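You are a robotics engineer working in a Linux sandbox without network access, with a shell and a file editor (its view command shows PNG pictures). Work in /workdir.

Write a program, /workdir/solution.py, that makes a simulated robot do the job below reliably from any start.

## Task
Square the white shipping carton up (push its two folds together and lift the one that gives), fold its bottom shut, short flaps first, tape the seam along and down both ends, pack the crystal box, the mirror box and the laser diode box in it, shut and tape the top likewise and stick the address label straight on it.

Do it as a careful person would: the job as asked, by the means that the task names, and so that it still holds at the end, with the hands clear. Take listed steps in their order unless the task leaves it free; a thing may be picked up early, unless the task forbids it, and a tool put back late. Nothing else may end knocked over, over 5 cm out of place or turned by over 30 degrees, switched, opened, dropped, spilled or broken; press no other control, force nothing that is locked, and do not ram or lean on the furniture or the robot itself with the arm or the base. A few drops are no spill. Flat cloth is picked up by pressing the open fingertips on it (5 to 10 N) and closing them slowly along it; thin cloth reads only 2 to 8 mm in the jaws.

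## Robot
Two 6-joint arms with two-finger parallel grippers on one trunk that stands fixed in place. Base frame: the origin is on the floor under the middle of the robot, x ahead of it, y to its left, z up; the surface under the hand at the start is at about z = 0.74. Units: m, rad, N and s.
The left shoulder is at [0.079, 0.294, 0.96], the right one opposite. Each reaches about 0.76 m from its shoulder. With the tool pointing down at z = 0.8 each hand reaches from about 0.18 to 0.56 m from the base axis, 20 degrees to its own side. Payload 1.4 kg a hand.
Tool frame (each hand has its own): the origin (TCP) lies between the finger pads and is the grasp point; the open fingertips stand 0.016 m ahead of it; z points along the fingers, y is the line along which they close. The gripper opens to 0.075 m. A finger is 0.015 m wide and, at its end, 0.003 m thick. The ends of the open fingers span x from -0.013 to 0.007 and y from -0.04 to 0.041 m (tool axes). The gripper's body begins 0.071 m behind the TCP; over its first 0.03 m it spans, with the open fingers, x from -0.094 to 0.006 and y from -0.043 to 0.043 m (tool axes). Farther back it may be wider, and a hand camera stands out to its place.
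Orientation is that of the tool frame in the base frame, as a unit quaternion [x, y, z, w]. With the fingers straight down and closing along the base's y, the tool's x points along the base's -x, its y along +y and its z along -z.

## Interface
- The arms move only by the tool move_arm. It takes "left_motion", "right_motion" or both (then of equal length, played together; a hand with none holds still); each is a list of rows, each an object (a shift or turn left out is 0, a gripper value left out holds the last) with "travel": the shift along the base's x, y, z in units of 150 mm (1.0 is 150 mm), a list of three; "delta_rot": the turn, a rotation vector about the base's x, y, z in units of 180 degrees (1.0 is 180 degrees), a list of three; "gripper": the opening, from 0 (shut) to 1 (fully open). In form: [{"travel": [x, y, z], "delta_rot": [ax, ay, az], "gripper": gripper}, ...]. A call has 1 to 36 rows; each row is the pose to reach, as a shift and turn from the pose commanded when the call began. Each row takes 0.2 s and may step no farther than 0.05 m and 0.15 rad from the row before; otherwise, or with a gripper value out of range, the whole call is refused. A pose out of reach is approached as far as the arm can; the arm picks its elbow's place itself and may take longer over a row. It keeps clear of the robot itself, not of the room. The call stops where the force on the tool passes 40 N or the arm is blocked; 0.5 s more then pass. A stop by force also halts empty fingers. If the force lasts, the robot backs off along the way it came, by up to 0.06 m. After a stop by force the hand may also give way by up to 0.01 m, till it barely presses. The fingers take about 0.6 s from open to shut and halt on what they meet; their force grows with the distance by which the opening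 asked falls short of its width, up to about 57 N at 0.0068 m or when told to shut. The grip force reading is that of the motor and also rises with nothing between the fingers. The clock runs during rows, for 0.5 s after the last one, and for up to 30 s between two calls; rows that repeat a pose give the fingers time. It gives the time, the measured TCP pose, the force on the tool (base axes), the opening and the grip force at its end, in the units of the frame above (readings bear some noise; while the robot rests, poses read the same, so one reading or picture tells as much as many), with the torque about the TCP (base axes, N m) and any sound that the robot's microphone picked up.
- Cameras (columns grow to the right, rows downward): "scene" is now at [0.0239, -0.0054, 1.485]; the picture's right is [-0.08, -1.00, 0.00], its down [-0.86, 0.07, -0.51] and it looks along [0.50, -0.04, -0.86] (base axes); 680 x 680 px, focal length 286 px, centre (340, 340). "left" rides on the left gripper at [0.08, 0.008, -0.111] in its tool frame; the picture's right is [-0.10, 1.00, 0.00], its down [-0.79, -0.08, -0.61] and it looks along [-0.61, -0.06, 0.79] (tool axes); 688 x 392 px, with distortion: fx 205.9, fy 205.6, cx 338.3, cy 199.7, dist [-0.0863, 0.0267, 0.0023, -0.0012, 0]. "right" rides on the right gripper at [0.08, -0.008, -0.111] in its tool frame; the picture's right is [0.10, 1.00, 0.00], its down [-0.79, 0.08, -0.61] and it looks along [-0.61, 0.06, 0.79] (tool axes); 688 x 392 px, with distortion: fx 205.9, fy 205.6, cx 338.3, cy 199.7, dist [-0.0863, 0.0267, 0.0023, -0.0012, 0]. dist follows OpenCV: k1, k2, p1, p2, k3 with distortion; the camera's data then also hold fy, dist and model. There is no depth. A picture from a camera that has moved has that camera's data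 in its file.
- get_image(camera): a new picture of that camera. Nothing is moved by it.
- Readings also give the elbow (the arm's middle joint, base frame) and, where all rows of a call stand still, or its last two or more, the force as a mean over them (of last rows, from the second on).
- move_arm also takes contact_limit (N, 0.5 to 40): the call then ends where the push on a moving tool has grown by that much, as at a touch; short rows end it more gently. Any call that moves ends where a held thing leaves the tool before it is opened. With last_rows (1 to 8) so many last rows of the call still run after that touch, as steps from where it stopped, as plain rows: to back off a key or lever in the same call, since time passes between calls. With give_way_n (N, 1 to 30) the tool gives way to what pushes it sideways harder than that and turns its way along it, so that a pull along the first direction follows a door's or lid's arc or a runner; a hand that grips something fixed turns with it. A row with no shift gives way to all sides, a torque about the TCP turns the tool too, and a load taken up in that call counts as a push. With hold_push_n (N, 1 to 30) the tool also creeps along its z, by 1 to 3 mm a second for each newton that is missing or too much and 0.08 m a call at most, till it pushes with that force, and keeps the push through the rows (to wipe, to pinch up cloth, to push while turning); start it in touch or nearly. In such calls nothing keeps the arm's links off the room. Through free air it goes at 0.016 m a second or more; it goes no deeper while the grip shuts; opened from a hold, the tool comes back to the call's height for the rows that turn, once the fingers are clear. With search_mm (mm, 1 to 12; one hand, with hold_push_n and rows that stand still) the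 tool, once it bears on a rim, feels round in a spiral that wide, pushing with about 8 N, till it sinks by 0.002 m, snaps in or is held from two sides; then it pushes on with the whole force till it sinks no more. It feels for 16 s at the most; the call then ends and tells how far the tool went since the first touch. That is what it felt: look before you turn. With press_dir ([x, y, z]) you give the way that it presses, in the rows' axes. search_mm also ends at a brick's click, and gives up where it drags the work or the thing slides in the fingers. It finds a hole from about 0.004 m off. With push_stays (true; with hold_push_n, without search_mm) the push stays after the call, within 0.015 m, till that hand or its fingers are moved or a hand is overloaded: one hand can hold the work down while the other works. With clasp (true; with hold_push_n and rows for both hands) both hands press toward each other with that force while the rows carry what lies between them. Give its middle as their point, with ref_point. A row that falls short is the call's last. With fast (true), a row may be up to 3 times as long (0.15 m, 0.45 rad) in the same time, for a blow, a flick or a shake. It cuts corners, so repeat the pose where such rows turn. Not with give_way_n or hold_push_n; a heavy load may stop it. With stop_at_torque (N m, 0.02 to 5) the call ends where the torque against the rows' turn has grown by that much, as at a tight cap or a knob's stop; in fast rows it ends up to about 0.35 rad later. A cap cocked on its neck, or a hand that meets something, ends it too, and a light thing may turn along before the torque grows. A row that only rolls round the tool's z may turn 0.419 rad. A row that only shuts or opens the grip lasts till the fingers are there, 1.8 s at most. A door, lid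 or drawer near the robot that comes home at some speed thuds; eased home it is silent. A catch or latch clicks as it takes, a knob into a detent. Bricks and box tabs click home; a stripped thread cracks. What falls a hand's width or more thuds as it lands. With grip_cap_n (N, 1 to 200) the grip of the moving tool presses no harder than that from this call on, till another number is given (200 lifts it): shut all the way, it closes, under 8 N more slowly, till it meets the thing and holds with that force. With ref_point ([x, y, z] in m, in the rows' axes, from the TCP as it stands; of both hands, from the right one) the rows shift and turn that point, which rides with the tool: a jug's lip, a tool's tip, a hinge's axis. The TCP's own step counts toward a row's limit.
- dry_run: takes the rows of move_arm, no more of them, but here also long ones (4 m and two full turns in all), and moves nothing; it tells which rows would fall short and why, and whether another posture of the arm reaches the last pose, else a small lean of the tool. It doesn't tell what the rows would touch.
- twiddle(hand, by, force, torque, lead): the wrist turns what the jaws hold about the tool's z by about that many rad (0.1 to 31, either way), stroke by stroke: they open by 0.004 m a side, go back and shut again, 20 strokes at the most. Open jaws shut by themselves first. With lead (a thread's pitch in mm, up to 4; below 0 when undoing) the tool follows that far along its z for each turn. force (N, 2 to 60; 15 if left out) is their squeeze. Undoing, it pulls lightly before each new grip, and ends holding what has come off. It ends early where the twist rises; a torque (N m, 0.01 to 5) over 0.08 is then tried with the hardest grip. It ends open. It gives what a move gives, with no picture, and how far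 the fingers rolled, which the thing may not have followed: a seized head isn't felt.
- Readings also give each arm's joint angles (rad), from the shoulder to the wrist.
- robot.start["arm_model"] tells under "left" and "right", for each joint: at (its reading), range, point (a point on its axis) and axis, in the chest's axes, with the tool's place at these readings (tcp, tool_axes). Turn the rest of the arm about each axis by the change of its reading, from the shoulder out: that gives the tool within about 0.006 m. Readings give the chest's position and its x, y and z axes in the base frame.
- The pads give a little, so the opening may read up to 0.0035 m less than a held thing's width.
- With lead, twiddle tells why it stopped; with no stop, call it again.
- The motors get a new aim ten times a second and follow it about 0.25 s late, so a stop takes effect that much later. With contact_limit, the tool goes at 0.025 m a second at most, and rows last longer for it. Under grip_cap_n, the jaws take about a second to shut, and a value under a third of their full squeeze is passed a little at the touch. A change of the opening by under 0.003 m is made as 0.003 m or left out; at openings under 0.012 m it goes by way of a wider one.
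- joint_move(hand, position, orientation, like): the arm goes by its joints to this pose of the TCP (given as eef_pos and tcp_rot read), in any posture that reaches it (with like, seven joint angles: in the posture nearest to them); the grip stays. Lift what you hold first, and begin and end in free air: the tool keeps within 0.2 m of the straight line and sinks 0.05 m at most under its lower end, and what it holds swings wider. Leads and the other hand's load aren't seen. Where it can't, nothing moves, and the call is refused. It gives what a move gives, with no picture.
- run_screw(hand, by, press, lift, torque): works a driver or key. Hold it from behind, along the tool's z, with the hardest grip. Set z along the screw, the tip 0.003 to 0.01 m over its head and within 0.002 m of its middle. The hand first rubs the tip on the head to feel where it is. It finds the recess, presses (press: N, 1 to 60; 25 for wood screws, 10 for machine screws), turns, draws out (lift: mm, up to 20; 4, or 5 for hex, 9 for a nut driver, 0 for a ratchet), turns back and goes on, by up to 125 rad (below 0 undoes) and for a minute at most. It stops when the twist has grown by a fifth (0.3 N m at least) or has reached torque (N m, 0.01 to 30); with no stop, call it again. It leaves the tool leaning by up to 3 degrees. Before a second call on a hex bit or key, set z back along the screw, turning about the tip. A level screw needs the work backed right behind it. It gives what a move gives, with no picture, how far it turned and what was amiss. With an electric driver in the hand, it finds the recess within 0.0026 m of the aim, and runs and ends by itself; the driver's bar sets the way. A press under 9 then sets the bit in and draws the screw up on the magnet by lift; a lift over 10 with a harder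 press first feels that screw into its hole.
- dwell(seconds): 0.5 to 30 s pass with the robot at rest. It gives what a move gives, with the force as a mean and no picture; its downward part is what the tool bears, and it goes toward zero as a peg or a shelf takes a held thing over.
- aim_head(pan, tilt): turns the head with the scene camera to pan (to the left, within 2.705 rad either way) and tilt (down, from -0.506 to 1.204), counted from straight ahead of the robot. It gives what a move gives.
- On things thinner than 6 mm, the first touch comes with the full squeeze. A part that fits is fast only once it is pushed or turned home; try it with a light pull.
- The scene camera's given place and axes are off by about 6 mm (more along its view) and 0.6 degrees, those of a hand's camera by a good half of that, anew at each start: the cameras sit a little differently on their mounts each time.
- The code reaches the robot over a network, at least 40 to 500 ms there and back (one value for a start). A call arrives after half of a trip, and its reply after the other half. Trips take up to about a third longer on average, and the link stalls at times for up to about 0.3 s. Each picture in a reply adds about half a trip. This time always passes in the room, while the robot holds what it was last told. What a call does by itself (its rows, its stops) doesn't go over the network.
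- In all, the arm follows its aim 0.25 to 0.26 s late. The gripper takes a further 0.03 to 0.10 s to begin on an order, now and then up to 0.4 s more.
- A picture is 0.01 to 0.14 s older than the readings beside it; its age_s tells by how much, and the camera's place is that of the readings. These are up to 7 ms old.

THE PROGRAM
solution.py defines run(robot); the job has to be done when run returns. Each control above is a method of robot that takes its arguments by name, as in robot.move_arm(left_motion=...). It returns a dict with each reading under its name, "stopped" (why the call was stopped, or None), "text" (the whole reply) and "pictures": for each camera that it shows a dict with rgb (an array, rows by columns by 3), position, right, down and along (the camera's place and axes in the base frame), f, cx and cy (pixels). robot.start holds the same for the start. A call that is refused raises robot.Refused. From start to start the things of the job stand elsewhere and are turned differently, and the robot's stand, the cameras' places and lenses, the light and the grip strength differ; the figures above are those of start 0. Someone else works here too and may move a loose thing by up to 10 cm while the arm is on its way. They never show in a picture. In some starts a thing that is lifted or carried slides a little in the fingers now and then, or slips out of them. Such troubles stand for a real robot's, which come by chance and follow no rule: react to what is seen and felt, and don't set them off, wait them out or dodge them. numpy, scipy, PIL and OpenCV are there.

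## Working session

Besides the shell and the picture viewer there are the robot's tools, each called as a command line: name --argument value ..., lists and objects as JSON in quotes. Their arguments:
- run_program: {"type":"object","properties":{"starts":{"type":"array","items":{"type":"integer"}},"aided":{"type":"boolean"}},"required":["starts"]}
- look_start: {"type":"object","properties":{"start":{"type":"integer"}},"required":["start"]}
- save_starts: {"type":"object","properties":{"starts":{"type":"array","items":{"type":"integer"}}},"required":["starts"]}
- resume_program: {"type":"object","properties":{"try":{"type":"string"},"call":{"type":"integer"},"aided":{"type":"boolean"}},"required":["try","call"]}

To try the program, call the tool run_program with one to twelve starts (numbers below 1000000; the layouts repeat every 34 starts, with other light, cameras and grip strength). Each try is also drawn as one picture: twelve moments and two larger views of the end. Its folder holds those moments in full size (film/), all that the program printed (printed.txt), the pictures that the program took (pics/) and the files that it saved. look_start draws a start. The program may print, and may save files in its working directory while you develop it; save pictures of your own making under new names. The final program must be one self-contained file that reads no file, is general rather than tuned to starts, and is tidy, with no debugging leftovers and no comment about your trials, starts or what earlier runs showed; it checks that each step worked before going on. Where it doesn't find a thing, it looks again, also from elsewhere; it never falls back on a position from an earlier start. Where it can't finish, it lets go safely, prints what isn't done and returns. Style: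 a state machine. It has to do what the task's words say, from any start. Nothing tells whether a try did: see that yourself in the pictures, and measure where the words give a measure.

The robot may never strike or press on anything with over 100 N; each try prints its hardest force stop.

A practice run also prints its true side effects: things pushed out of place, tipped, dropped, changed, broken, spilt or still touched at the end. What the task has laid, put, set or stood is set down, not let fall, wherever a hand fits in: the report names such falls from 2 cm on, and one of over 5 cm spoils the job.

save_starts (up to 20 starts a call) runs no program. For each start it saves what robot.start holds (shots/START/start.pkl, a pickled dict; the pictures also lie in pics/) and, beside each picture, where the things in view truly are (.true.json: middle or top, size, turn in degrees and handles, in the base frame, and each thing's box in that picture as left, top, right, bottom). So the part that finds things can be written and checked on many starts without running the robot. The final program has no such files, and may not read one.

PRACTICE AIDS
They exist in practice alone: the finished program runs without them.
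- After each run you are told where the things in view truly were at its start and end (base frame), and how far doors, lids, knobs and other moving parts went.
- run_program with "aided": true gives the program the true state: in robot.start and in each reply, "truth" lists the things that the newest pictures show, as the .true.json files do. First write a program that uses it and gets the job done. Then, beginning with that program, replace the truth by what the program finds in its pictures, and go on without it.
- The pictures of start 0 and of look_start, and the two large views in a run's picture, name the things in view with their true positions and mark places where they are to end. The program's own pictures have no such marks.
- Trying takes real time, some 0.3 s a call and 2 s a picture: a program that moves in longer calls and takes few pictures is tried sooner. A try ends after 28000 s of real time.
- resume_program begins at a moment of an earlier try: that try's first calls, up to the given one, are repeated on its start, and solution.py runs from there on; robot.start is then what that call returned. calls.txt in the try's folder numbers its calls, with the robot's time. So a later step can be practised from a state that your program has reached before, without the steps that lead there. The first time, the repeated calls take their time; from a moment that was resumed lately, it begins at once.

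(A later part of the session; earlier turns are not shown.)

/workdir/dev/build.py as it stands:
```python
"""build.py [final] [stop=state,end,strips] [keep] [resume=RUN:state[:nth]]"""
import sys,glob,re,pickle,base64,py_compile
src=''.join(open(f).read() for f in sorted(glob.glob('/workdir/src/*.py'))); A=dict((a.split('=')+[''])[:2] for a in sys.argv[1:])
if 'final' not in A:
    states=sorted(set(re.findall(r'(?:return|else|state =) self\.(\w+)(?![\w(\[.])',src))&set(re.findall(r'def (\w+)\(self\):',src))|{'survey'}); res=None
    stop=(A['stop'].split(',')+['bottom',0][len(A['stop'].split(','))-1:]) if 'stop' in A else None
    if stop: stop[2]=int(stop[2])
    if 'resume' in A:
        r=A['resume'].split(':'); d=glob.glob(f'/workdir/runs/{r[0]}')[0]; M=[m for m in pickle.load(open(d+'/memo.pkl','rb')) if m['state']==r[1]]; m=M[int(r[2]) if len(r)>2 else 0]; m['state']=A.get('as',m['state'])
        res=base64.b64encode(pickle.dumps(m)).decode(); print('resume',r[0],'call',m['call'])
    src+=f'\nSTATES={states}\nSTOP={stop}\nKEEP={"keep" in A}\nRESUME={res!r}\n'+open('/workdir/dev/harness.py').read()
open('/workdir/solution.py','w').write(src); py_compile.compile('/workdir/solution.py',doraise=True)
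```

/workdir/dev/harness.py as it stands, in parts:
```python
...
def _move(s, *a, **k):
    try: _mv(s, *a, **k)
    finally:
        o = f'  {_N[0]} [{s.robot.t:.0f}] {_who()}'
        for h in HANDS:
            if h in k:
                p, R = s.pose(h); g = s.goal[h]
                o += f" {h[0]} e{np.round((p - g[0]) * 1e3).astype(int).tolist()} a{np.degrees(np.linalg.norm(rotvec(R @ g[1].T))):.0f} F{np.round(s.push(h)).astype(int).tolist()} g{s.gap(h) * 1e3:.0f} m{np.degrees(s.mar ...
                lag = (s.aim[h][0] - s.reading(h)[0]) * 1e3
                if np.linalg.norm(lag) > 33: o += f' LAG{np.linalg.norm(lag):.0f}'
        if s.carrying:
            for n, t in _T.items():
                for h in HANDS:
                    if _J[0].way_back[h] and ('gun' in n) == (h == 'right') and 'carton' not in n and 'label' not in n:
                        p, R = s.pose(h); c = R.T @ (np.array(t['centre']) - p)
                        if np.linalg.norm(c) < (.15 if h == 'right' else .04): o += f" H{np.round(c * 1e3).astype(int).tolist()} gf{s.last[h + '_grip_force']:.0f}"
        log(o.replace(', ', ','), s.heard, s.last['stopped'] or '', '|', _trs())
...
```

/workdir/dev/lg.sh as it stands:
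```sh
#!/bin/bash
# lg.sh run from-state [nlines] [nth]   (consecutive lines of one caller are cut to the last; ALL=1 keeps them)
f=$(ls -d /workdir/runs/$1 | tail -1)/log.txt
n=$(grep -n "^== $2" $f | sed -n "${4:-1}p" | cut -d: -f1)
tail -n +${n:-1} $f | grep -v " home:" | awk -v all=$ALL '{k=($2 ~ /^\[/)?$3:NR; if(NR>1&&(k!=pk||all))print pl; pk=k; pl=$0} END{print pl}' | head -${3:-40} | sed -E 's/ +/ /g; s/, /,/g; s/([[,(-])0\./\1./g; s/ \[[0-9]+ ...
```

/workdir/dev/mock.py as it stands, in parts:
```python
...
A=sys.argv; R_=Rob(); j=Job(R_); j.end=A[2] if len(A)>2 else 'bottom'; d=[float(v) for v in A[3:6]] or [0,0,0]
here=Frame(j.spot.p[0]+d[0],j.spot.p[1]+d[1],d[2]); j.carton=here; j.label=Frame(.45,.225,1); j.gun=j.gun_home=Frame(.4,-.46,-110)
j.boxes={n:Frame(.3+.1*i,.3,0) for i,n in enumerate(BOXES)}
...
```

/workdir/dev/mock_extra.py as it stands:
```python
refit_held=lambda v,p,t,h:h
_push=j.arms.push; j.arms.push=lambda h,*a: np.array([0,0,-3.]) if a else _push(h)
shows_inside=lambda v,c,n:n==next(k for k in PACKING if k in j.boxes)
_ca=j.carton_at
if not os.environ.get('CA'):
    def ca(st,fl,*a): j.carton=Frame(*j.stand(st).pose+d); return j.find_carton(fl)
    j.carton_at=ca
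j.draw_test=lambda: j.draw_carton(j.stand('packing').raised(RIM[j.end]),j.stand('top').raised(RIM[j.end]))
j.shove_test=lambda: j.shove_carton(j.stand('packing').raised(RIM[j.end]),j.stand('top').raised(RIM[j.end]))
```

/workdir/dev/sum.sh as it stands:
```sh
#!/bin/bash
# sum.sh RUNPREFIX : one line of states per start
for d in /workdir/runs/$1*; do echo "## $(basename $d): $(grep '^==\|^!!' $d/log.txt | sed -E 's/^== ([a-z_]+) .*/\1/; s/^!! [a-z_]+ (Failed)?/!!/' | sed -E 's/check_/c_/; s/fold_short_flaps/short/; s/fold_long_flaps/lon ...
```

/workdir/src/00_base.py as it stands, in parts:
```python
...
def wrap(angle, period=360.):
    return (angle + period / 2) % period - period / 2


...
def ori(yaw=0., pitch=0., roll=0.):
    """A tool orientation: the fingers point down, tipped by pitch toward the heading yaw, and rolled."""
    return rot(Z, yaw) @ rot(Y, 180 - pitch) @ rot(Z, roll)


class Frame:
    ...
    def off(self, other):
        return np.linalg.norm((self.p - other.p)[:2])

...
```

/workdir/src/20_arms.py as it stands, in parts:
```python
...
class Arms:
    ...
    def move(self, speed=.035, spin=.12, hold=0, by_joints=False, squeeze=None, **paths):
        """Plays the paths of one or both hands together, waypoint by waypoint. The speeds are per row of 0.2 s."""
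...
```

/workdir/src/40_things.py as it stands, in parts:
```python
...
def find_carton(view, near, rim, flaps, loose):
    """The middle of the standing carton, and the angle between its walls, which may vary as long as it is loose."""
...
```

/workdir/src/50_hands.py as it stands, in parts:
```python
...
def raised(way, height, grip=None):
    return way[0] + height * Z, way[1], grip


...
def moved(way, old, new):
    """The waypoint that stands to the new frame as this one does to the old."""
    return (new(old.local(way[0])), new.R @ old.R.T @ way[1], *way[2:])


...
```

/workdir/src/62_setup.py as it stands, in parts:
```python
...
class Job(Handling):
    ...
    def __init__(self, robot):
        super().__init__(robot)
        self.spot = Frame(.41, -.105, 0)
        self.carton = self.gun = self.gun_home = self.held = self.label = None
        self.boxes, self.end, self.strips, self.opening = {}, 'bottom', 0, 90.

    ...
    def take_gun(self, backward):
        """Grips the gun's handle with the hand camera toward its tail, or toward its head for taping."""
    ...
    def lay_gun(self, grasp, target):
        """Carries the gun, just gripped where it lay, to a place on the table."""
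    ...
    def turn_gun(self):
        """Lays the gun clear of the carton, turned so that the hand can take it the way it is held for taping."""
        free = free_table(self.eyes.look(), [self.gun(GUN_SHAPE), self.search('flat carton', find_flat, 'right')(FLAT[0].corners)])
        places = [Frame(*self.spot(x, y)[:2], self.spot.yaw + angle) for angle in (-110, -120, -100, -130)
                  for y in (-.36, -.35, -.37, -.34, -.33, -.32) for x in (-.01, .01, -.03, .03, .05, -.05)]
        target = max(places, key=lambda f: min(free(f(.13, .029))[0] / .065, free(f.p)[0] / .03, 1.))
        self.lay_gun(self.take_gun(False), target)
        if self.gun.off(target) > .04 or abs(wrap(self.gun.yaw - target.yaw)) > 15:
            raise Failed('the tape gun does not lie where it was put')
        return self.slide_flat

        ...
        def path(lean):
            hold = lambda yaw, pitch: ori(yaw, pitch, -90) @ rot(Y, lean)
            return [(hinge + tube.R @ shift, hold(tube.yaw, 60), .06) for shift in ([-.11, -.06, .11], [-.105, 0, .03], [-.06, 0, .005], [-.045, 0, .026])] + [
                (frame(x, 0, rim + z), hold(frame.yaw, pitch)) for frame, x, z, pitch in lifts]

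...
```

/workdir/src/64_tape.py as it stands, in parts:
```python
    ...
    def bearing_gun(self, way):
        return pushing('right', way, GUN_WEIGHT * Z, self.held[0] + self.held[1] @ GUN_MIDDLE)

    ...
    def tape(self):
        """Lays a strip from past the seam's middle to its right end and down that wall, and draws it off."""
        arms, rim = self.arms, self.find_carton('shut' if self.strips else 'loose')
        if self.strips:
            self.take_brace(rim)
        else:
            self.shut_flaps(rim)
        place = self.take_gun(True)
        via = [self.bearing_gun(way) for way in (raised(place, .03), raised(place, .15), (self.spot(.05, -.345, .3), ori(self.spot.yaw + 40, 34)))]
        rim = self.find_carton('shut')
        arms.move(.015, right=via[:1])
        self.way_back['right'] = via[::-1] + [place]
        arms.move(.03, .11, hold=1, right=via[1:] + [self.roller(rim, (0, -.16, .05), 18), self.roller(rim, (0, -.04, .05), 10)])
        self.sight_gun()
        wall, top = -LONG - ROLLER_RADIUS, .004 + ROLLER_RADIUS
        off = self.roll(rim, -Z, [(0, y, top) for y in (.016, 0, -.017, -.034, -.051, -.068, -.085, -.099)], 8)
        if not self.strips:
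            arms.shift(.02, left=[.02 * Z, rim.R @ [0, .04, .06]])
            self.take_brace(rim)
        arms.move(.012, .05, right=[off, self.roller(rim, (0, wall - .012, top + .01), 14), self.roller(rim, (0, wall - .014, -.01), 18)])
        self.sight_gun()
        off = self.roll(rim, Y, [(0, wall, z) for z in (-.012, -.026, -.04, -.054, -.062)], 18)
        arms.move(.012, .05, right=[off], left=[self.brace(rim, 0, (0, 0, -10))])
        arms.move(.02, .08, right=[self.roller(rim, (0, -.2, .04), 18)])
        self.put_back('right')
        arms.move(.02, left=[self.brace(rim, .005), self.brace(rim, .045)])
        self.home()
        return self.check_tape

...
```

resume_program --try "096_start9" --call 186 --aided true

```text
start 9: the program ran to its end; ended at 581 s after 122 calls; force stops 0; side effects: none; picture: runs/101_start9/film.png
truly, at the start (base frame, m): white shipping carton middle [0.322, 0.006, 0.742], turned -84.0 degrees; crystal box middle [0.35, 0.255, 0.757], turned -124.0 degrees; white shipping carton inside top [0.277, 0.002, 0.818], turned -84.0 degrees; mirror box middle [0.541, 0.343, 0.757], turned -179.0 degrees; laser diode box middle [0.259, 0.192, 0.755], turned 9.0 degrees; address label middle [0.448, 0.225, 0.815], turned -89.0 degrees; white shipping carton left bottom flap middle [0.234, 0.033, 0.748], turned to 0.0 degrees (shut 90.0, open 0.0); white shipping carton left wall middle [0.318, 0.041, 0.748], turned to 2.0 degrees (shut 90.0, open 0.0); white shipping carton front bottom flap middle [0.233, -0.002, 0.742], turned to 0.0 degrees (shut 90.0, open 0.0); white shipping carton left top flap middle [0.403, 0.049, 0.748], turned to 0.0 degrees (shut 90.0, open 0.0); white shipping carton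 front top flap middle [0.41, 0.015, 0.742], turned to 0.0 degrees (shut 90.0, open 0.0); white shipping carton back wall middle [0.336, -0.143, 0.751], turned to 178.0 degrees (shut 90.0, open 0.0); white shipping carton back bottom flap middle [0.248, -0.152, 0.751], turned to 0.0 degrees (shut 90.0, open 0.0); white shipping carton back top flap middle [0.425, -0.134, 0.751], turned to 0.0 degrees (shut 90.0, open 0.0); label feeder middle [0.474, 0.225, 0.777], turned -89.0 degrees; leaflet middle [0.702, -0.011, 0.873], turned -98.0 degrees
truly, at the end (base frame, m): white shipping carton middle [0.499, -0.089, 0.866], turned 88.0 degrees; crystal box middle [0.35, 0.255, 0.757], turned -124.0 degrees; white shipping carton inside top [0.422, -0.087, 0.911], turned 88.0 degrees; mirror box middle [0.541, 0.343, 0.757], turned -179.0 degrees; laser diode box middle [0.259, 0.192, 0.755], turned 9.0 degrees; address label middle [0.448, 0.225, 0.815], turned -89.0 degrees; red tape gun middle [0.368, -0.547, 0.769], turned -112.0 degrees; label feeder middle [0.474, 0.225, 0.777], turned -89.0 degrees; white shipping carton right wall middle [0.426, 0.027, 0.866], turned to 88.5 degrees (shut 90.0, open 0.0); white shipping carton right bottom flap middle [0.424, -0.011, 0.913], turned to 90.0 degrees (shut 90.0, open 0.0); white shipping carton left wall middle [0.418, -0.197, 0.866], turned to 88.5 degrees (shut 90.0, open 0.0); white shipping carton left bottom flap middle [0.42, -0.158, 0.913], turned to 89.9 degrees (shut 90.0, open 0.0); white shipping carton left top flap middle [0.418, -0.197, 0.782], turned to -0.0 degrees (shut 90.0, open 0.0); white shipping carton back bottom flap middle [0.383, -0.082, 0.917], turned to 90.3 degrees (shut 90.0, open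 0.0); white shipping carton back wall middle [0.345, -0.08, 0.866], turned to 91.5 degrees (shut 90.0, open 0.0)
truly, parts that move: white shipping carton left bottom flap turns from 90 (shut) to 0 (open) degrees: 0 at the start, 0 to 90 on the way, 89.9 at the end; white shipping carton left wall turns from 90 (shut) to 0 (open) degrees: 2 at the start, 2 to 88.6 on the way, 88.5 at the end; white shipping carton front bottom flap turns from 90 (shut) to 0 (open) degrees: 0 at the start, 0 to 90.3 on the way, 90.2 at the end; white shipping carton left top flap turns from 90 (shut) to 0 (open) degrees: 0 at the start, 0 to 0 on the way, -0 at the end; white shipping carton front top flap turns from 90 (shut) to 0 (open) degrees: 0 at the start, -1.7 to 0.6 on the way, 0.5 at the end; white shipping carton back wall turns from 90 (shut) to 0 (open) degrees: 178 at the start, 91.4 to 178 on the way, 91.5 at the end; white shipping carton back bottom flap turns from 90 (shut) to 0 (open) degrees: 0 at the start, 0 to 90.3 on the way, 90.3 at the end; white shipping carton back top flap turns from 90 (shut) to 0 (open) degrees: 0 at the start, 0 to 3.1 on the way, 0.6 at the end
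The job is at its end.
```

```bash
cd /workdir; dev/sum.sh 101; dev/lg.sh '101*' tape 62 | sed -E 's/\| C.*//' | grep -v "^ roll \[ .* 5.5"
```

```text
## 101_start9:  TAPED tip_over
taped 1.00 1.00; taped 1.00 1.00; 
== tape bottom call 186 t 348 | 
 ? find_carton 0.175 loose False ('(.415,-.076,-.5)',90.0) T(.415,-.079,-1.0)
 188 :1316 l e[3,2,0] F[0,-1,0] g0 r e[0,-2,4] F[0,1,-1] g0 
 189 :1317 l e[4,0,2] F[0,0,0] g0 r e[0,-3,0] F[0,1,0] g0 
 190 :1227 l e[-2,5,-3] F[0,-1,-7] g0 LAG37 r e[-5,-7,-4] F[0,1,-7] g0 
 191 :1320 l e[-3,10,-4] F[0,-2,-10] g40 LAG53 
 192 :1321 r e[-3,1,1] F[0,0,0] g0 m10 
 ? find_gun (.396,-.452,249.7) T(.418,-.080,-2.0)
 195 :822 r e[-3,2,1] F[0,-1,-1] g75 
 196 :823 r e[1,1,2] F[0,-1,-1] g75 
 ? refine (.398,-.453,249.5) T(.418,-.080,-2.0)
 198 :828 r e[1,1,4] F[0,-1,-2] g52 
 199 :829 r e[2,1,4] F[0,-1,-2] g22 
 ? find_carton 0.175 shut False ('(.418,-.078,-2.3)',90.0) T(.418,-.080,-2.0)
 201 :1372 r e[-4,-3,0] F[0,-1,5] g22 H[84,-15,34] gf54 
 202 :1374 r e[3,1,6] F[-1,0,3] g22 H[80,-14,26] gf54 
 held (array([-8.,4.,32.]),array([ 0.3,1.3,-. ]))
 204 :1351 r e[2,3,4] F[-1,0,3] g22 H[81,-14,27] gf54 
 roll [ 0. 16. 28.] 0 [7. 8. 6.] -12.0 [-7. -8. -6.] 
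 205 :1351 r e[2,3,4] F[-1,0,3] g22 H[81,-13,27] gf54 
 roll [ 0. 16. 28.] 0 [. 1. 1.] -12.0 [-7. -8. -6.] 
 206 :1351 r e[-3,1,-8] F[0,0,3] g22 H[81,-13,26] gf54 
 roll [ 0. 16. 28.] 1.5 [-15. -13. 0.] 3.0 [ 2. -1. -6.] 
 207 :1351 r e[-4,0,-2] F[2,0,1] g22 H[80,-13,26] gf54 
 roll [ 0. 16. 13.] 2 [-5. -4. 0.] 12.0 [ 5. 2. -6.] 
 208 :1351 r e[-2,0,4] F[2,0,-1] g22 H[77,-13,27] gf54 rip 
 roll [ 0. 16. 4.] 3.5 [3. 3. 0.] 14.0 [ 3. 0. -6.] rip
 209 :1351 r e[-2,1,4] F[2,-1,-4] g22 LAG34 H[76,-13,27] gf54 
 210 :1351 r e[-2,5,4] F[1,-1,-3] g22 LAG35 H[76,-12,27] gf54 rip 
 roll [. 0. 1.] 5.5 [-1. 9. 0.] 16.0 [ 2. -7. -6.] rip
 211 :1351 r e[-2,6,3] F[1,-2,-3] g22 LAG35 H[76,-11,27] gf54 rip 
 212 :1351 r e[-2,5,4] F[1,-2,-3] g22 LAG35 H[76,-12,27] gf54 rip 
 213 :1351 r e[-2,5,4] F[1,-2,-3] g22 LAG35 H[76,-12,27] gf54 rip 
 214 :1351 r e[-2,6,3] F[2,-2,-3] g22 LAG34 H[75,-12,27] gf54 rip 
 215 :1351 r e[-2,5,4] F[2,-1,-3] g22 LAG33 H[75,-13,27] gf54 rip 
 216 :1351 r e[-2,5,4] F[1,-2,-3] g22 H[76,-13,27] gf54 rip 
 217 :1379 l e[2,-1,-3] F[0,1,1] g40 H[76,-13,27] gf54 
 218 :1306 l e[1,-1,3] F[0,0,-1] g60 H[76,-13,27] gf54 
 219 :1307 l e[3,9,-6] F[-1,-2,-8] g60 H[76,-12,27] gf54 
 220 :1381 r e[3,1,4] F[-1,0,4] g22 LAG35 H[78,-16,26] gf54 
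 held (array([-13.,3.,24.]),array([.5,.6,.6]))
 222 :1351 l e[3,9,-6] F[0,-2,-8] g60 r e[1,0,6] F[1,0,2] g22 H[77,-17,27] gf54 
 roll [ 0. -136. -12.] 0 [5. 4. 9.] -12.0 [-5. -4. -9.] 
 223 :1351 l e[3,9,-6] F[0,-2,-8] g60 r e[2,1,3] F[-1,0,3] g22 LAG35 H[79,-15,26] gf54 
 roll [ 0. -136. -12.] 0 [-1. 1. -4.] -12.0 [-4. -5. -5.] 
 224 :1351 l e[3,8,-6] F[0,-4,-8] g60 r e[0,7,1] F[-1,1,3] g22 LAG35 H[77,-18,26] gf54 rip 
 roll [ 0. -136. -12.] 1.5 [-4. 0. 1.] -.0 [-2. -5. -5.] rip
 225 :1351 l e[3,7,-5] F[-1,-4,-8] g60 r e[0,1,3] F[1,3,3] g22 LAG39 H[77,-19,26] gf54 
 roll [ 0. -124. -12.] 2 [. 0. 1.] 2.0 [-2. -5. -6.] 
 226 :1351 l e[4,1,-6] F[-1,-4,-6] g60 r e[1,2,4] F[0,5,3] g22 LAG44 H[76,-20,27] gf54 
 roll [ 0. -122. -12.] 3.5 [1. 0. 3.] 8.0 [-3. -5. -8.] 
 227 :1351 l e[4,-1,-6] F[-1,-6,-6] g60 r e[2,4,7] F[0,8,3] g22 LAG56 H[76,-24,26] gf54 
 228 :1351 l e[4,0,-6] F[-1,-6,-6] g60 r e[4,0,11] F[0,8,3] g22 LAG59 H[75,-25,26] gf54 rip 
```

```bash
cd /workdir; python3 - <<'E'
import sys; sys.path.insert(0,'dev'); from ed import *
sub("""        place = self.take_gun(True)
        via = [self.bearing_gun(way) for way in (raised(place, .03), raised(place, .15), (self.spot(.05, -.345, .3), ori(self.spot.yaw + 40, 34)))]
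        rim = self.find_carton('shut')
        arms.move(.015, right=via[:1])
        self.way_back['right'] = via[::-1] + [place]
""","""        grasp = self.take_gun(True)
        place = moved(grasp, self.gun, self.gun_place)
        via = [self.bearing_gun(way) for way in (raised(place, .03), raised(place, .15), (self.spot(.05, -.345, .3), ori(self.spot.yaw + 40, 34)))]
        rim = self.find_carton('shut')
        arms.move(.015, right=[self.bearing_gun(raised(grasp, .03))])
        self.way_back['right'] = via[::-1] + [place]
""")
sub("""        target = max(places, key=lambda f: min(free(f(.13, .029))[0] / .065, free(f.p)[0] / .03, 1.))
        self.lay_gun(self.take_gun(False), target)
        if self.gun.off(target) > .04 or abs(wrap(self.gun.yaw - target.yaw)) > 15:""","""        place = self.gun_place = max(places, key=lambda f: min(free(f(.13, .029))[0] / .065, free(f.p)[0] / .03, 1.))
        self.lay_gun(self.take_gun(False), place)
        if self.gun.off(place) > .04 or abs(wrap(self.gun.yaw - place.yaw)) > 15:""")
sub("self.gun = self.gun_home = self.held","self.gun = self.gun_home = self.gun_place = self.held")
E
sed -i 's/j.gun=j.gun_home=Frame/j.gun=j.gun_place=j.gun_home=Frame/' dev/mock.py; sed -i 's/np.linalg.norm(lag) > 33/np.linalg.norm(lag) > 46/' dev/harness.py; python3 dev/mock.py tape top .02 -.035 0 >/dev/null; rm -f runs/0[5-8]*/pics.pkl; python3 dev/build.py keep
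```

```text
(no output)
```

run_program --starts '[35,37,39,40,49,58]' --aided true

```text
start 35: the program ran to its end; ended at 1656 s after 857 calls; force stops 0; side effects: none; picture: runs/102_start35/film.png
truly, at the start (base frame, m): white shipping carton middle [0.477, -0.109, 0.742], turned -76.0 degrees; crystal box middle [0.322, 0.25, 0.757], turned 158.0 degrees; white shipping carton inside top [0.434, -0.12, 0.818], turned -76.0 degrees; mirror box middle [0.473, 0.154, 0.757], turned 129.0 degrees; laser diode box middle [0.307, 0.017, 0.755], turned 83.0 degrees; address label middle [0.586, 0.11, 0.815], turned -108.0 degrees; white shipping carton left bottom flap middle [0.386, -0.096, 0.748], turned to 0.0 degrees (shut 90.0, open 0.0); white shipping carton front bottom flap middle [0.391, -0.131, 0.742], turned to 0.0 degrees (shut 90.0, open 0.0); white shipping carton back bottom flap middle [0.427, -0.276, 0.751], turned to 0.0 degrees (shut 90.0, open 0.0); white shipping carton left wall middle [0.468, -0.075, 0.748], turned to 2.0 degrees (shut 90.0, open 0.0); label feeder middle [0.61, 0.102, 0.777], turned -108.0 degrees; white shipping carton back wall middle [0.513, -0.254, 0.751], turned to 178.0 degrees (shut 90.0, open 0.0); white shipping carton left top flap middle [0.551, -0.054, 0.748], turned to 0.0 degrees (shut 90.0, open 0.0); white shipping carton front top flap middle [0.563, -0.087, 0.742], turned to 0.0 degrees (shut 90.0, open 0.0); white shipping carton back top flap middle [0.599, -0.233, 0.751], turned to 0.0 degrees (shut 90.0, open 0.0); red tape gun middle [0.472, -0.453, 0.769], turned 19.0 degrees
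truly, at the end (base frame, m): white shipping carton middle [0.514, -0.156, 0.792], turned -95.0 degrees; address label middle [0.464, -0.152, 0.845], turned 176.0 degrees; red tape gun middle [0.476, -0.457, 0.769], turned 18.0 degrees; white shipping carton right wall middle [0.428, -0.261, 0.792], turned to 89.5 degrees (shut 90.0, open 0.0); white shipping carton right top flap middle [0.431, -0.223, 0.839], turned to 89.7 degrees (shut 90.0, open 0.0); white shipping carton back top flap middle [0.399, -0.147, 0.843], turned to 90.0 degrees (shut 90.0, open 0.0); white shipping carton back wall middle [0.361, -0.144, 0.792], turned to 90.5 degrees (shut 90.0, open 0.0); white shipping carton front top flap middle [0.476, -0.153, 0.843], turned to 90.0 degrees (shut 90.0, open 0.0)
truly, parts that move: white shipping carton left bottom flap turns from 90 (shut) to 0 (open) degrees: 0 at the start, -1 to 99.8 on the way, 89.7 at the end; white shipping carton front bottom flap turns from 90 (shut) to 0 (open) degrees: 0 at the start, -0.3 to 90.3 on the way, 90 at the end; white shipping carton back bottom flap turns from 90 (shut) to 0 (open) degrees: 0 at the start, -21.1 to 90.3 on the way, 90 at the end; white shipping carton left wall turns from 90 (shut) to 0 (open) degrees: 2 at the start, 2 to 135 on the way, 89.5 at the end; white shipping carton back wall turns from 90 (shut) to 0 (open) degrees: 178 at the start, 45 to 178 on the way, 90.5 at the end; white shipping carton left top flap turns from 90 (shut) to 0 (open) degrees: 0 at the start, -1 to 99.2 on the way, 89.7 at the end; white shipping carton front top flap turns from 90 (shut) to 0 (open) degrees: 0 at the start, -10 to 90.3 on the way, 90 at the end; white shipping carton back top flap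 turns from 90 (shut) to 0 (open) degrees: 0 at the start, -21.4 to 90.3 on the way, 90 at the end
make_room: the arm was stopped (stopped in row 3 (left hand): the held thing left the tool; the commanded pose is now the measured one)
make_room: the laser diode box is not in the fingers
square_up: the fold did not give
tape: the roller has left its track
tape: the roller has left its track
tape: the roller has left its track
The job is at its end.

start 37: the program ran to its end; ended at 1325 s after 655 calls; force stops 0; side effects: none; picture: runs/102_start37/film.png
truly, at the start (base frame, m): white shipping carton middle [0.501, -0.087, 0.742], turned -95.0 degrees; crystal box middle [0.417, 0.199, 0.757], turned -83.0 degrees; white shipping carton inside top [0.456, -0.083, 0.818], turned -95.0 degrees; mirror box middle [0.514, 0.112, 0.757], turned -53.0 degrees; laser diode box middle [0.465, 0.287, 0.755], turned -76.0 degrees; address label middle [0.655, 0.12, 0.815], turned -90.0 degrees; white shipping carton left bottom flap middle [0.419, -0.045, 0.748], turned to 0.0 degrees (shut 90.0, open 0.0); white shipping carton front bottom flap middle [0.412, -0.079, 0.742], turned to 0.0 degrees (shut 90.0, open 0.0); white shipping carton back bottom flap middle [0.4, -0.229, 0.751], turned to 0.0 degrees (shut 90.0, open 0.0); white shipping carton left wall middle [0.504, -0.052, 0.748], turned to 2.0 degrees (shut 90.0, open 0.0); white shipping carton back wall middle [0.488, -0.236, 0.751], turned to 178.0 degrees (shut 90.0, open 0.0); label feeder middle [0.681, 0.12, 0.777], turned -90.0 degrees; white shipping carton left top flap middle [0.588, -0.059, 0.748], turned to 0.0 degrees (shut 90.0, open 0.0); white shipping carton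 front top flap middle [0.589, -0.094, 0.742], turned to 0.0 degrees (shut 90.0, open 0.0); white shipping carton back top flap middle [0.577, -0.243, 0.751], turned to 0.0 degrees (shut 90.0, open 0.0)
truly, at the end (base frame, m): white shipping carton middle [0.516, -0.145, 0.792], turned -97.0 degrees; address label middle [0.466, -0.138, 0.845], turned 175.0 degrees; white shipping carton right wall middle [0.426, -0.248, 0.792], turned to 88.7 degrees (shut 90.0, open 0.0); white shipping carton right top flap middle [0.43, -0.21, 0.839], turned to 89.8 degrees (shut 90.0, open 0.0); red tape gun middle [0.545, -0.486, 0.769], turned 9.0 degrees; white shipping carton back top flap middle [0.401, -0.134, 0.843], turned to 90.1 degrees (shut 90.0, open 0.0); white shipping carton back wall middle [0.363, -0.13, 0.792], turned to 91.3 degrees (shut 90.0, open 0.0)
truly, parts that move: white shipping carton left bottom flap turns from 90 (shut) to 0 (open) degrees: 0 at the start, -0.5 to 96.8 on the way, 89.7 at the end; white shipping carton front bottom flap turns from 90 (shut) to 0 (open) degrees: 0 at the start, -8.4 to 90.3 on the way, 90 at the end; white shipping carton back bottom flap turns from 90 (shut) to 0 (open) degrees: 0 at the start, -21.1 to 90.3 on the way, 90 at the end; white shipping carton left wall turns from 90 (shut) to 0 (open) degrees: 2 at the start, 2 to 135 on the way, 88.7 at the end; white shipping carton back wall turns from 90 (shut) to 0 (open) degrees: 178 at the start, 45 to 178 on the way, 91.3 at the end; white shipping carton left top flap turns from 90 (shut) to 0 (open) degrees: 0 at the start, -1.7 to 101.5 on the way, 89.8 at the end; white shipping carton front top flap turns from 90 (shut) to 0 (open) degrees: 0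 at the start, -9.5 to 90.3 on the way, 90.1 at the end; white shipping carton back top flap turns from 90 (shut) to 0 (open) degrees: 0 at the start, -20.3 to 90.3 on the way, 90.1 at the end
The job is at its end.

start 39: the program ran to its end; ended at 1300 s after 672 calls; force stops 0; side effects: none; picture: runs/102_start39/film.png
truly, at the start (base frame, m): white shipping carton middle [0.41, -0.045, 0.742], turned -90.0 degrees; crystal box middle [0.313, 0.121, 0.757], turned 116.0 degrees; white shipping carton inside top [0.365, -0.045, 0.818], turned -90.0 degrees; mirror box middle [0.416, 0.134, 0.757], turned -150.0 degrees; laser diode box middle [0.382, 0.327, 0.755], turned 46.0 degrees; address label middle [0.505, 0.17, 0.815], turned -90.0 degrees; white shipping carton front bottom flap middle [0.321, -0.045, 0.742], turned to 0.0 degrees (shut 90.0, open 0.0); white shipping carton left bottom flap middle [0.325, -0.01, 0.748], turned to 0.0 degrees (shut 90.0, open 0.0); white shipping carton back bottom flap middle [0.321, -0.195, 0.751], turned to 0.0 degrees (shut 90.0, open 0.0); white shipping carton left wall middle [0.41, -0.01, 0.748], turned to 2.0 degrees (shut 90.0, open 0.0); white shipping carton back wall middle [0.41, -0.195, 0.751], turned to 178.0 degrees (shut 90.0, open 0.0); label feeder middle [0.531, 0.17, 0.777], turned -90.0 degrees; white shipping carton left top flap middle [0.495, -0.01, 0.748], turned to 0.0 degrees (shut 90.0, open 0.0); white shipping carton front top flap middle [0.499, -0.045, 0.742], turned to 0.0 degrees (shut 90.0, open 0.0); white shipping carton back top flap middle [0.499, -0.195, 0.751], turned to 0.0 degrees (shut 90.0, open 0.0); red tape gun middle [0.404, -0.436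, 0.769], turned 10.0 degrees
truly, at the end (base frame, m): white shipping carton middle [0.515, -0.155, 0.792], turned -95.0 degrees; address label middle [0.464, -0.149, 0.845], turned 177.0 degrees; red tape gun middle [0.397, -0.436, 0.769], turned 9.0 degrees; white shipping carton right wall middle [0.428, -0.26, 0.792], turned to 89.2 degrees (shut 90.0, open 0.0); white shipping carton right top flap middle [0.431, -0.222, 0.839], turned to 89.8 degrees (shut 90.0, open 0.0); label feeder middle [0.531, 0.17, 0.777], turned -90.0 degrees; white shipping carton back top flap middle [0.399, -0.147, 0.843], turned to 90.1 degrees (shut 90.0, open 0.0); white shipping carton back wall middle [0.361, -0.143, 0.792], turned to 90.8 degrees (shut 90.0, open 0.0)
truly, parts that move: white shipping carton front bottom flap turns from 90 (shut) to 0 (open) degrees: 0 at the start, -2 to 90.3 on the way, 90 at the end; white shipping carton left bottom flap turns from 90 (shut) to 0 (open) degrees: 0 at the start, -0.8 to 96.9 on the way, 89.7 at the end; white shipping carton back bottom flap turns from 90 (shut) to 0 (open) degrees: 0 at the start, -21.2 to 90.3 on the way, 90 at the end; white shipping carton left wall turns from 90 (shut) to 0 (open) degrees: 2 at the start, 2 to 135 on the way, 89.2 at the end; white shipping carton back wall turns from 90 (shut) to 0 (open) degrees: 178 at the start, 45 to 178 on the way, 90.8 at the end; white shipping carton left top flap turns from 90 (shut) to 0 (open) degrees: 0 at the start, -0.2 to 99.7 on the way, 89.8 at the end; white shipping carton front top flap turns from 90 (shut) to 0 (open) degrees: 0 at the start, -10.7 to 90.3 on the way, 90 at the end; white shipping carton back top flap turns from 90 (shut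) to 0 (open) degrees: 0 at the start, -20.7 to 90.3 on the way, 90.1 at the end
tape: the roller has left its track
The job is at its end.

start 40: the program ran to its end; ended at 1295 s after 666 calls; force stops 2, the hardest at 40 N; side effects: none; picture: runs/102_start40/film.png
truly, at the start (base frame, m): crystal box middle [0.383, 0.244, 0.757], turned 105.0 degrees; white shipping carton inside top [0.448, -0.06, 0.818], turned -97.0 degrees; mirror box middle [0.393, 0.116, 0.757], turned -168.0 degrees; laser diode box middle [0.306, 0.132, 0.755], turned -134.0 degrees; address label middle [0.58, 0.163, 0.815], turned -103.0 degrees; white shipping carton front bottom flap middle [0.405, -0.054, 0.742], turned to 0.0 degrees (shut 90.0, open 0.0); white shipping carton left bottom flap middle [0.413, -0.02, 0.748], turned to 0.0 degrees (shut 90.0, open 0.0); white shipping carton back bottom flap middle [0.386, -0.203, 0.751], turned to 0.0 degrees (shut 90.0, open 0.0); label feeder middle [0.605, 0.157, 0.777], turned -103.0 degrees; white shipping carton left wall middle [0.497, -0.031, 0.748], turned to 2.0 degrees (shut 90.0, open 0.0); white shipping carton back wall middle [0.474, -0.214, 0.751], turned to 178.0 degrees (shut 90.0, open 0.0); white shipping carton left top flap middle [0.581, -0.041, 0.748], turned to 0.0 degrees (shut 90.0, open 0.0); white shipping carton front top flap middle [0.581, -0.077, 0.742], turned to 0.0 degrees (shut 90.0, open 0.0); white shipping carton back top flap middle [0.562, -0.225, 0.751], turned to 0.0 degrees (shut 90.0, open 0.0)
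truly, at the end (base frame, m): white shipping carton middle [0.516, -0.142, 0.792], turned -96.0 degrees; address label middle [0.465, -0.153, 0.845], turned 176.0 degrees; red tape gun middle [0.462, -0.42, 0.769], turned 27.0 degrees; white shipping carton right wall middle [0.428, -0.246, 0.792], turned to 89.4 degrees (shut 90.0, open 0.0); white shipping carton right top flap middle [0.432, -0.208, 0.839], turned to 89.8 degrees (shut 90.0, open 0.0); label feeder middle [0.536, 0.174, 0.777], turned -102.0 degrees; white shipping carton back top flap middle [0.401, -0.131, 0.843], turned to 90.1 degrees (shut 90.0, open 0.0); white shipping carton back wall middle [0.363, -0.127, 0.792], turned to 90.6 degrees (shut 90.0, open 0.0)
truly, parts that move: white shipping carton front bottom flap turns from 90 (shut) to 0 (open) degrees: 0 at the start, -1.5 to 90.3 on the way, 90 at the end; white shipping carton left bottom flap turns from 90 (shut) to 0 (open) degrees: 0 at the start, -0.5 to 98.1 on the way, 89.7 at the end; white shipping carton back bottom flap turns from 90 (shut) to 0 (open) degrees: 0 at the start, -21.7 to 90.3 on the way, 90 at the end; white shipping carton left wall turns from 90 (shut) to 0 (open) degrees: 2 at the start, 2 to 135 on the way, 89.4 at the end; white shipping carton back wall turns from 90 (shut) to 0 (open) degrees: 178 at the start, 45 to 178 on the way, 90.6 at the end; white shipping carton left top flap turns from 90 (shut) to 0 (open) degrees: 0 at the start, 0 to 99.3 on the way, 89.8 at the end; white shipping carton front top flap turns from 90 (shut) to 0 (open) degrees: 0 at the start, -10.8 to 90.3 on the way, 90.1 at the end; white shipping carton back top flap turns from 90 (shut) to 0 (open) degrees: 0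 at the start, -20.9 to 90.3 on the way, 90.1 at the end
square_up: the arm was stopped (stopped in row 9 (left hand): the force on the tool passed its limit at 40 N (the readings are from after the stop); the commanded pose is now the measured one)
square_up: the arm was stopped (stopped in row 10 (left hand): the force on the tool passed its limit at 40 N (the readings are from after the stop); the commanded pose is now the measured one)
The job is at its end.

start 49: the program ran to its end; ended at 157 s after 106 calls; force stops 0; side effects: none; picture: runs/102_start49/film.png
truly, at the start (base frame, m): white shipping carton middle [0.314, -0.025, 0.742], turned -68.0 degrees; crystal box middle [0.375, 0.176, 0.757], turned -33.0 degrees; white shipping carton inside top [0.272, -0.042, 0.818], turned -68.0 degrees; mirror box middle [0.252, 0.403, 0.757], turned 21.0 degrees; laser diode box middle [0.23, 0.186, 0.755], turned 171.0 degrees; address label middle [0.412, 0.32, 0.815], turned -95.0 degrees; white shipping carton left wall middle [0.301, 0.008, 0.748], turned to 2.0 degrees (shut 90.0, open 0.0); white shipping carton left bottom flap middle [0.222, -0.024, 0.748], turned to 0.0 degrees (shut 90.0, open 0.0); white shipping carton front bottom flap middle [0.231, -0.058, 0.742], turned to 0.0 degrees (shut 90.0, open 0.0); white shipping carton left top flap middle [0.379, 0.039, 0.748], turned to 0.0 degrees (shut 90.0, open 0.0); white shipping carton front top flap middle [0.396, 0.008, 0.742], turned to 0.0 degrees (shut 90.0, open 0.0); white shipping carton back wall middle [0.369, -0.164, 0.751], turned to 178.0 degrees (shut 90.0, open 0.0); white shipping carton back bottom flap middle [0.287, -0.197, 0.751], turned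 to 0.0 degrees (shut 90.0, open 0.0); label feeder middle [0.437, 0.318, 0.777], turned -95.0 degrees; white shipping carton back top flap middle [0.452, -0.131, 0.751], turned to 0.0 degrees (shut 90.0, open 0.0); red tape gun middle [0.342, -0.363, 0.769], turned -10.0 degrees
truly, at the end (base frame, m): white shipping carton middle [0.314, -0.025, 0.742], turned -68.0 degrees; crystal box middle [0.375, 0.176, 0.757], turned -33.0 degrees; white shipping carton inside top [0.272, -0.042, 0.818], turned -68.0 degrees; mirror box middle [0.252, 0.403, 0.757], turned 21.0 degrees; laser diode box middle [0.23, 0.186, 0.755], turned 171.0 degrees; address label middle [0.412, 0.32, 0.815], turned -95.0 degrees; label feeder middle [0.437, 0.318, 0.777], turned -95.0 degrees; red tape gun middle [0.342, -0.363, 0.769], turned -10.0 degrees; white shipping carton right bottom flap middle [0.303, -0.228, 0.744], turned to -0.0 degrees (shut 90.0, open 0.0); white shipping carton back bottom flap middle [0.287, -0.197, 0.751], turned to 0.0 degrees (shut 90.0, open 0.0); white shipping carton left top flap middle [0.379, 0.039, 0.748], turned to 0.0 degrees (shut 90.0, open 0.0); white shipping carton left wall middle [0.301, 0.008, 0.748], turned to 2.0 degrees (shut 90.0, open 0.0); white shipping carton left bottom flap middle [0.222, -0.024, 0.748], turned to 0.0 degrees (shut 90.0, open 0.0); white shipping carton front top flap middle [0.396, 0.008, 0.742], turned to 0.0 degrees (shut 90.0, open 0.0); white shipping carton back wall middle [0.369, -0.164, 0.751], turned to 178.0 degrees (shut 90.0, open 0.0)
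truly, parts that move: white shipping carton left wall turns from 90 (shut) to 0 (open) degrees: 2 at the start, 2 to 2 on the way, 2 at the end; white shipping carton left bottom flap turns from 90 (shut) to 0 (open) degrees: 0 at the start, 0 to 0 on the way, 0 at the end; white shipping carton front bottom flap turns from 90 (shut) to 0 (open) degrees: 0 at the start, 0 to 0 on the way, 0 at the end; white shipping carton left top flap turns from 90 (shut) to 0 (open) degrees: 0 at the start, 0 to 0 on the way, 0 at the end; white shipping carton front top flap turns from 90 (shut) to 0 (open) degrees: 0 at the start, 0 to 0 on the way, 0 at the end; white shipping carton back wall turns from 90 (shut) to 0 (open) degrees: 178 at the start, 178 to 178 on the way, 178 at the end; white shipping carton back bottom flap turns from 90 (shut) to 0 (open) degrees: 0 at the start, 0 to 0 on the way, 0 at the end; white shipping carton back top flap turns from 90 (shut) to 0 (open) degrees: 0 at the start, 0 to 0 on the way, 0 at the end
make_room: the arm was stopped (left hand out of reach, approached as far as the arm can)
turn_gun: the arm was stopped (right hand out of reach, approached as far as the arm can)
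turn_gun: the arm was stopped (right hand out of reach, approached as far as the arm can)
ease_off: the arm was stopped (right hand out of reach, approached as far as the arm can)
turn_gun: the arm was stopped (right hand out of reach, approached as far as the arm can)
turn_gun: the arm was stopped (right hand out of reach, approached as far as the arm can)
Not done: turn_gun (bottom) and all that follows it.

start 58: the program ran to its end; ended at 172 s after 96 calls; force stops 0; side effects: none; picture: runs/102_start58/film.png
truly, at the start (base frame, m): white shipping carton middle [0.319, 0.002, 0.742], turned -69.0 degrees; crystal box middle [0.339, 0.307, 0.757], turned 72.0 degrees; white shipping carton inside top [0.277, -0.013, 0.818], turned -69.0 degrees; mirror box middle [0.391, 0.2, 0.757], turned -175.0 degrees; laser diode box middle [0.228, 0.179, 0.755], turned 152.0 degrees; address label middle [0.49, 0.161, 0.815], turned -76.0 degrees; white shipping carton front bottom flap middle [0.236, -0.029, 0.742], turned to 0.0 degrees (shut 90.0, open 0.0); white shipping carton left bottom flap middle [0.227, 0.005, 0.748], turned to 0.0 degrees (shut 90.0, open 0.0); white shipping carton back bottom flap middle [0.289, -0.169, 0.751], turned to 0.0 degrees (shut 90.0, open 0.0); white shipping carton left wall middle [0.307, 0.035, 0.748], turned to 2.0 degrees (shut 90.0, open 0.0); white shipping carton back wall middle [0.372, -0.138, 0.751], turned to 178.0 degrees (shut 90.0, open 0.0); white shipping carton front top flap middle [0.402, 0.034, 0.742], turned to 0.0 degrees (shut 90.0, open 0.0); white shipping carton left top flap middle [0.386, 0.065, 0.748], turned to 0.0 degrees (shut 90.0, open 0.0); white shipping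 carton back top flap middle [0.455, -0.107, 0.751], turned to 0.0 degrees (shut 90.0, open 0.0); label feeder middle [0.516, 0.167, 0.777], turned -76.0 degrees; red tape gun middle [0.363, -0.465, 0.769], turned 32.0 degrees
truly, at the end (base frame, m): crystal box middle [0.339, 0.307, 0.757], turned 72.0 degrees; white shipping carton inside top [0.275, -0.026, 0.818], turned -67.0 degrees; mirror box middle [0.391, 0.2, 0.757], turned -175.0 degrees; laser diode box middle [0.228, 0.179, 0.755], turned 152.0 degrees; address label middle [0.49, 0.161, 0.815], turned -76.0 degrees; red tape gun middle [0.386, -0.552, 0.769], turned -111.0 degrees; white shipping carton left top flap middle [0.38, 0.057, 0.748], turned to 0.0 degrees (shut 90.0, open 0.0); white shipping carton right bottom flap middle [0.31, -0.212, 0.744], turned to -0.0 degrees (shut 90.0, open 0.0); label feeder middle [0.516, 0.167, 0.777], turned -76.0 degrees; white shipping carton left wall middle [0.302, 0.024, 0.748], turned to 2.0 degrees (shut 90.0, open 0.0); white shipping carton back bottom flap middle [0.293, -0.181, 0.751], turned to 0.0 degrees (shut 90.0, open 0.0); white shipping carton left bottom flap middle [0.224, -0.009, 0.748], turned to 0.0 degrees (shut 90.0, open 0.0); white shipping carton front top flap middle [0.398, 0.026, 0.742], turned to 0.0 degrees (shut 90.0, open 0.0); white shipping carton right wall middle [0.388, -0.179, 0.744], turned to 2.0 degrees (shut 90.0, open 0.0); white shipping carton front bottom flap middle [0.234, -0.043, 0.742], turned to 0.0 degrees (shut 90.0, open 0.0); white shipping carton back wall middle [0.374, -0.146, 0.751], turned to 178.0 degrees (shut 90.0, open 0.0)
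truly, parts that move: white shipping carton front bottom flap turns from 90 (shut) to 0 (open) degrees: 0 at the start, 0 to 0 on the way, 0 at the end; white shipping carton left bottom flap turns from 90 (shut) to 0 (open) degrees: 0 at the start, 0 to 0 on the way, 0 at the end; white shipping carton back bottom flap turns from 90 (shut) to 0 (open) degrees: 0 at the start, 0 to 0 on the way, 0 at the end; white shipping carton left wall turns from 90 (shut) to 0 (open) degrees: 2 at the start, 2 to 2 on the way, 2 at the end; white shipping carton back wall turns from 90 (shut) to 0 (open) degrees: 178 at the start, 178 to 178 on the way, 178 at the end; white shipping carton front top flap turns from 90 (shut) to 0 (open) degrees: 0 at the start, 0 to 0 on the way, 0 at the end; white shipping carton left top flap turns from 90 (shut) to 0 (open) degrees: 0 at the start, 0 to 0 on the way, 0 at the end; white shipping carton back top flap turns from 90 (shut) to 0 (open) degrees: 0 at the start, 0 to 0 on the way, 0 at the end
slide_flat: the arm was stopped (left hand out of reach, approached as far as the arm can)
slide_flat: the arm was stopped (left hand out of reach, approached as far as the arm can)
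slide_flat: the arm was stopped (left hand out of reach, approached as far as the arm can)
slide_flat: the arm was stopped (left hand out of reach, approached as far as the arm can)
Not done: slide_flat (bottom) and all that follows it.
```

```bash
cd /workdir; dev/sum.sh 102
```

```text
## 102_start35:  survey make_room !!('the arm was stopped (stopped in row 3 (left hand): the held thing make_room !!('the laser diode box is not in the fingers') make_roomx2 turn_gun slide_flatx2 square_up !!('the fold did not give') c_square slide_flatx2 square_up c_square stand_up c_standing short long TAPED TIPPED PACKED short long tape c_tape turnx3 tape !!('the roller has left its track') c_tape tape !!('the roller has left its track') c_tape tape !!('the roller has left its track') c_tape tape c_tape FINISHED
taped 1.00 1.00; taped 1.00 1.00; taped 1.00 1.00; taped 1.00 0.50; taped 1.00 0.50; taped 1.00 0.50; taped 1.00 1.00; askew 0.37 0.00; 
## 102_start37:  survey make_roomx2 turn_gun slide_flatx2 square_up c_square stand_up c_standing short long TAPED TIPPED PACKED short long TAPED FINISHED
taped 1.00 1.00; taped 1.00 1.00; taped 1.00 1.00; taped 1.00 1.00; askew 1.53 0.00; 
## 102_start39:  START c_square stand_up c_standing short long TAPED TIPPED PACKED short long tape c_tape turnx3 tape !!('the roller has left its track') c_tape tape c_tape FINISHED
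taped 1.00 1.00; taped 1.00 1.00; taped 1.00 1.00; taped 1.00 0.50; taped 1.00 1.00; askew 1.14 0.00; 
## 102_start40:  START !!('the arm was stopped (stopped in row 9 (left hand): the force on th c_square slide_flat square_up !!('the arm was stopped (stopped in row 10 (left hand): the force on t c_square slide_flat square_up c_square stand_up c_standing short long TAPED TIPPED PACKED short long TAPED FINISHED
taped 1.00 1.00; taped 1.00 1.00; taped 1.00 1.00; taped 1.00 1.00; askew 1.88 0.00; 
## 102_start49:  survey make_room !!('the arm was stopped (left hand out of reach, approached as far as make_room turn_gun !!('the arm was stopped (right hand out of reach, approached as far as turn_gun !!('the arm was stopped (right hand out of reach, approached as far as turn_gun !!('the arm was stopped (right hand out of reach, approached as far as turn_gun !!('the arm was stopped (right hand out of reach, approached as far as

## 102_start58:  survey make_room turn_gun slide_flat !!('the arm was stopped (left hand out of reach, approached as far as slide_flat !!('the arm was stopped (left hand out of reach, approached as far as slide_flat !!('the arm was stopped (left hand out of reach, approached as far as slide_flat !!('the arm was stopped (left hand out of reach, approached as far as
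```

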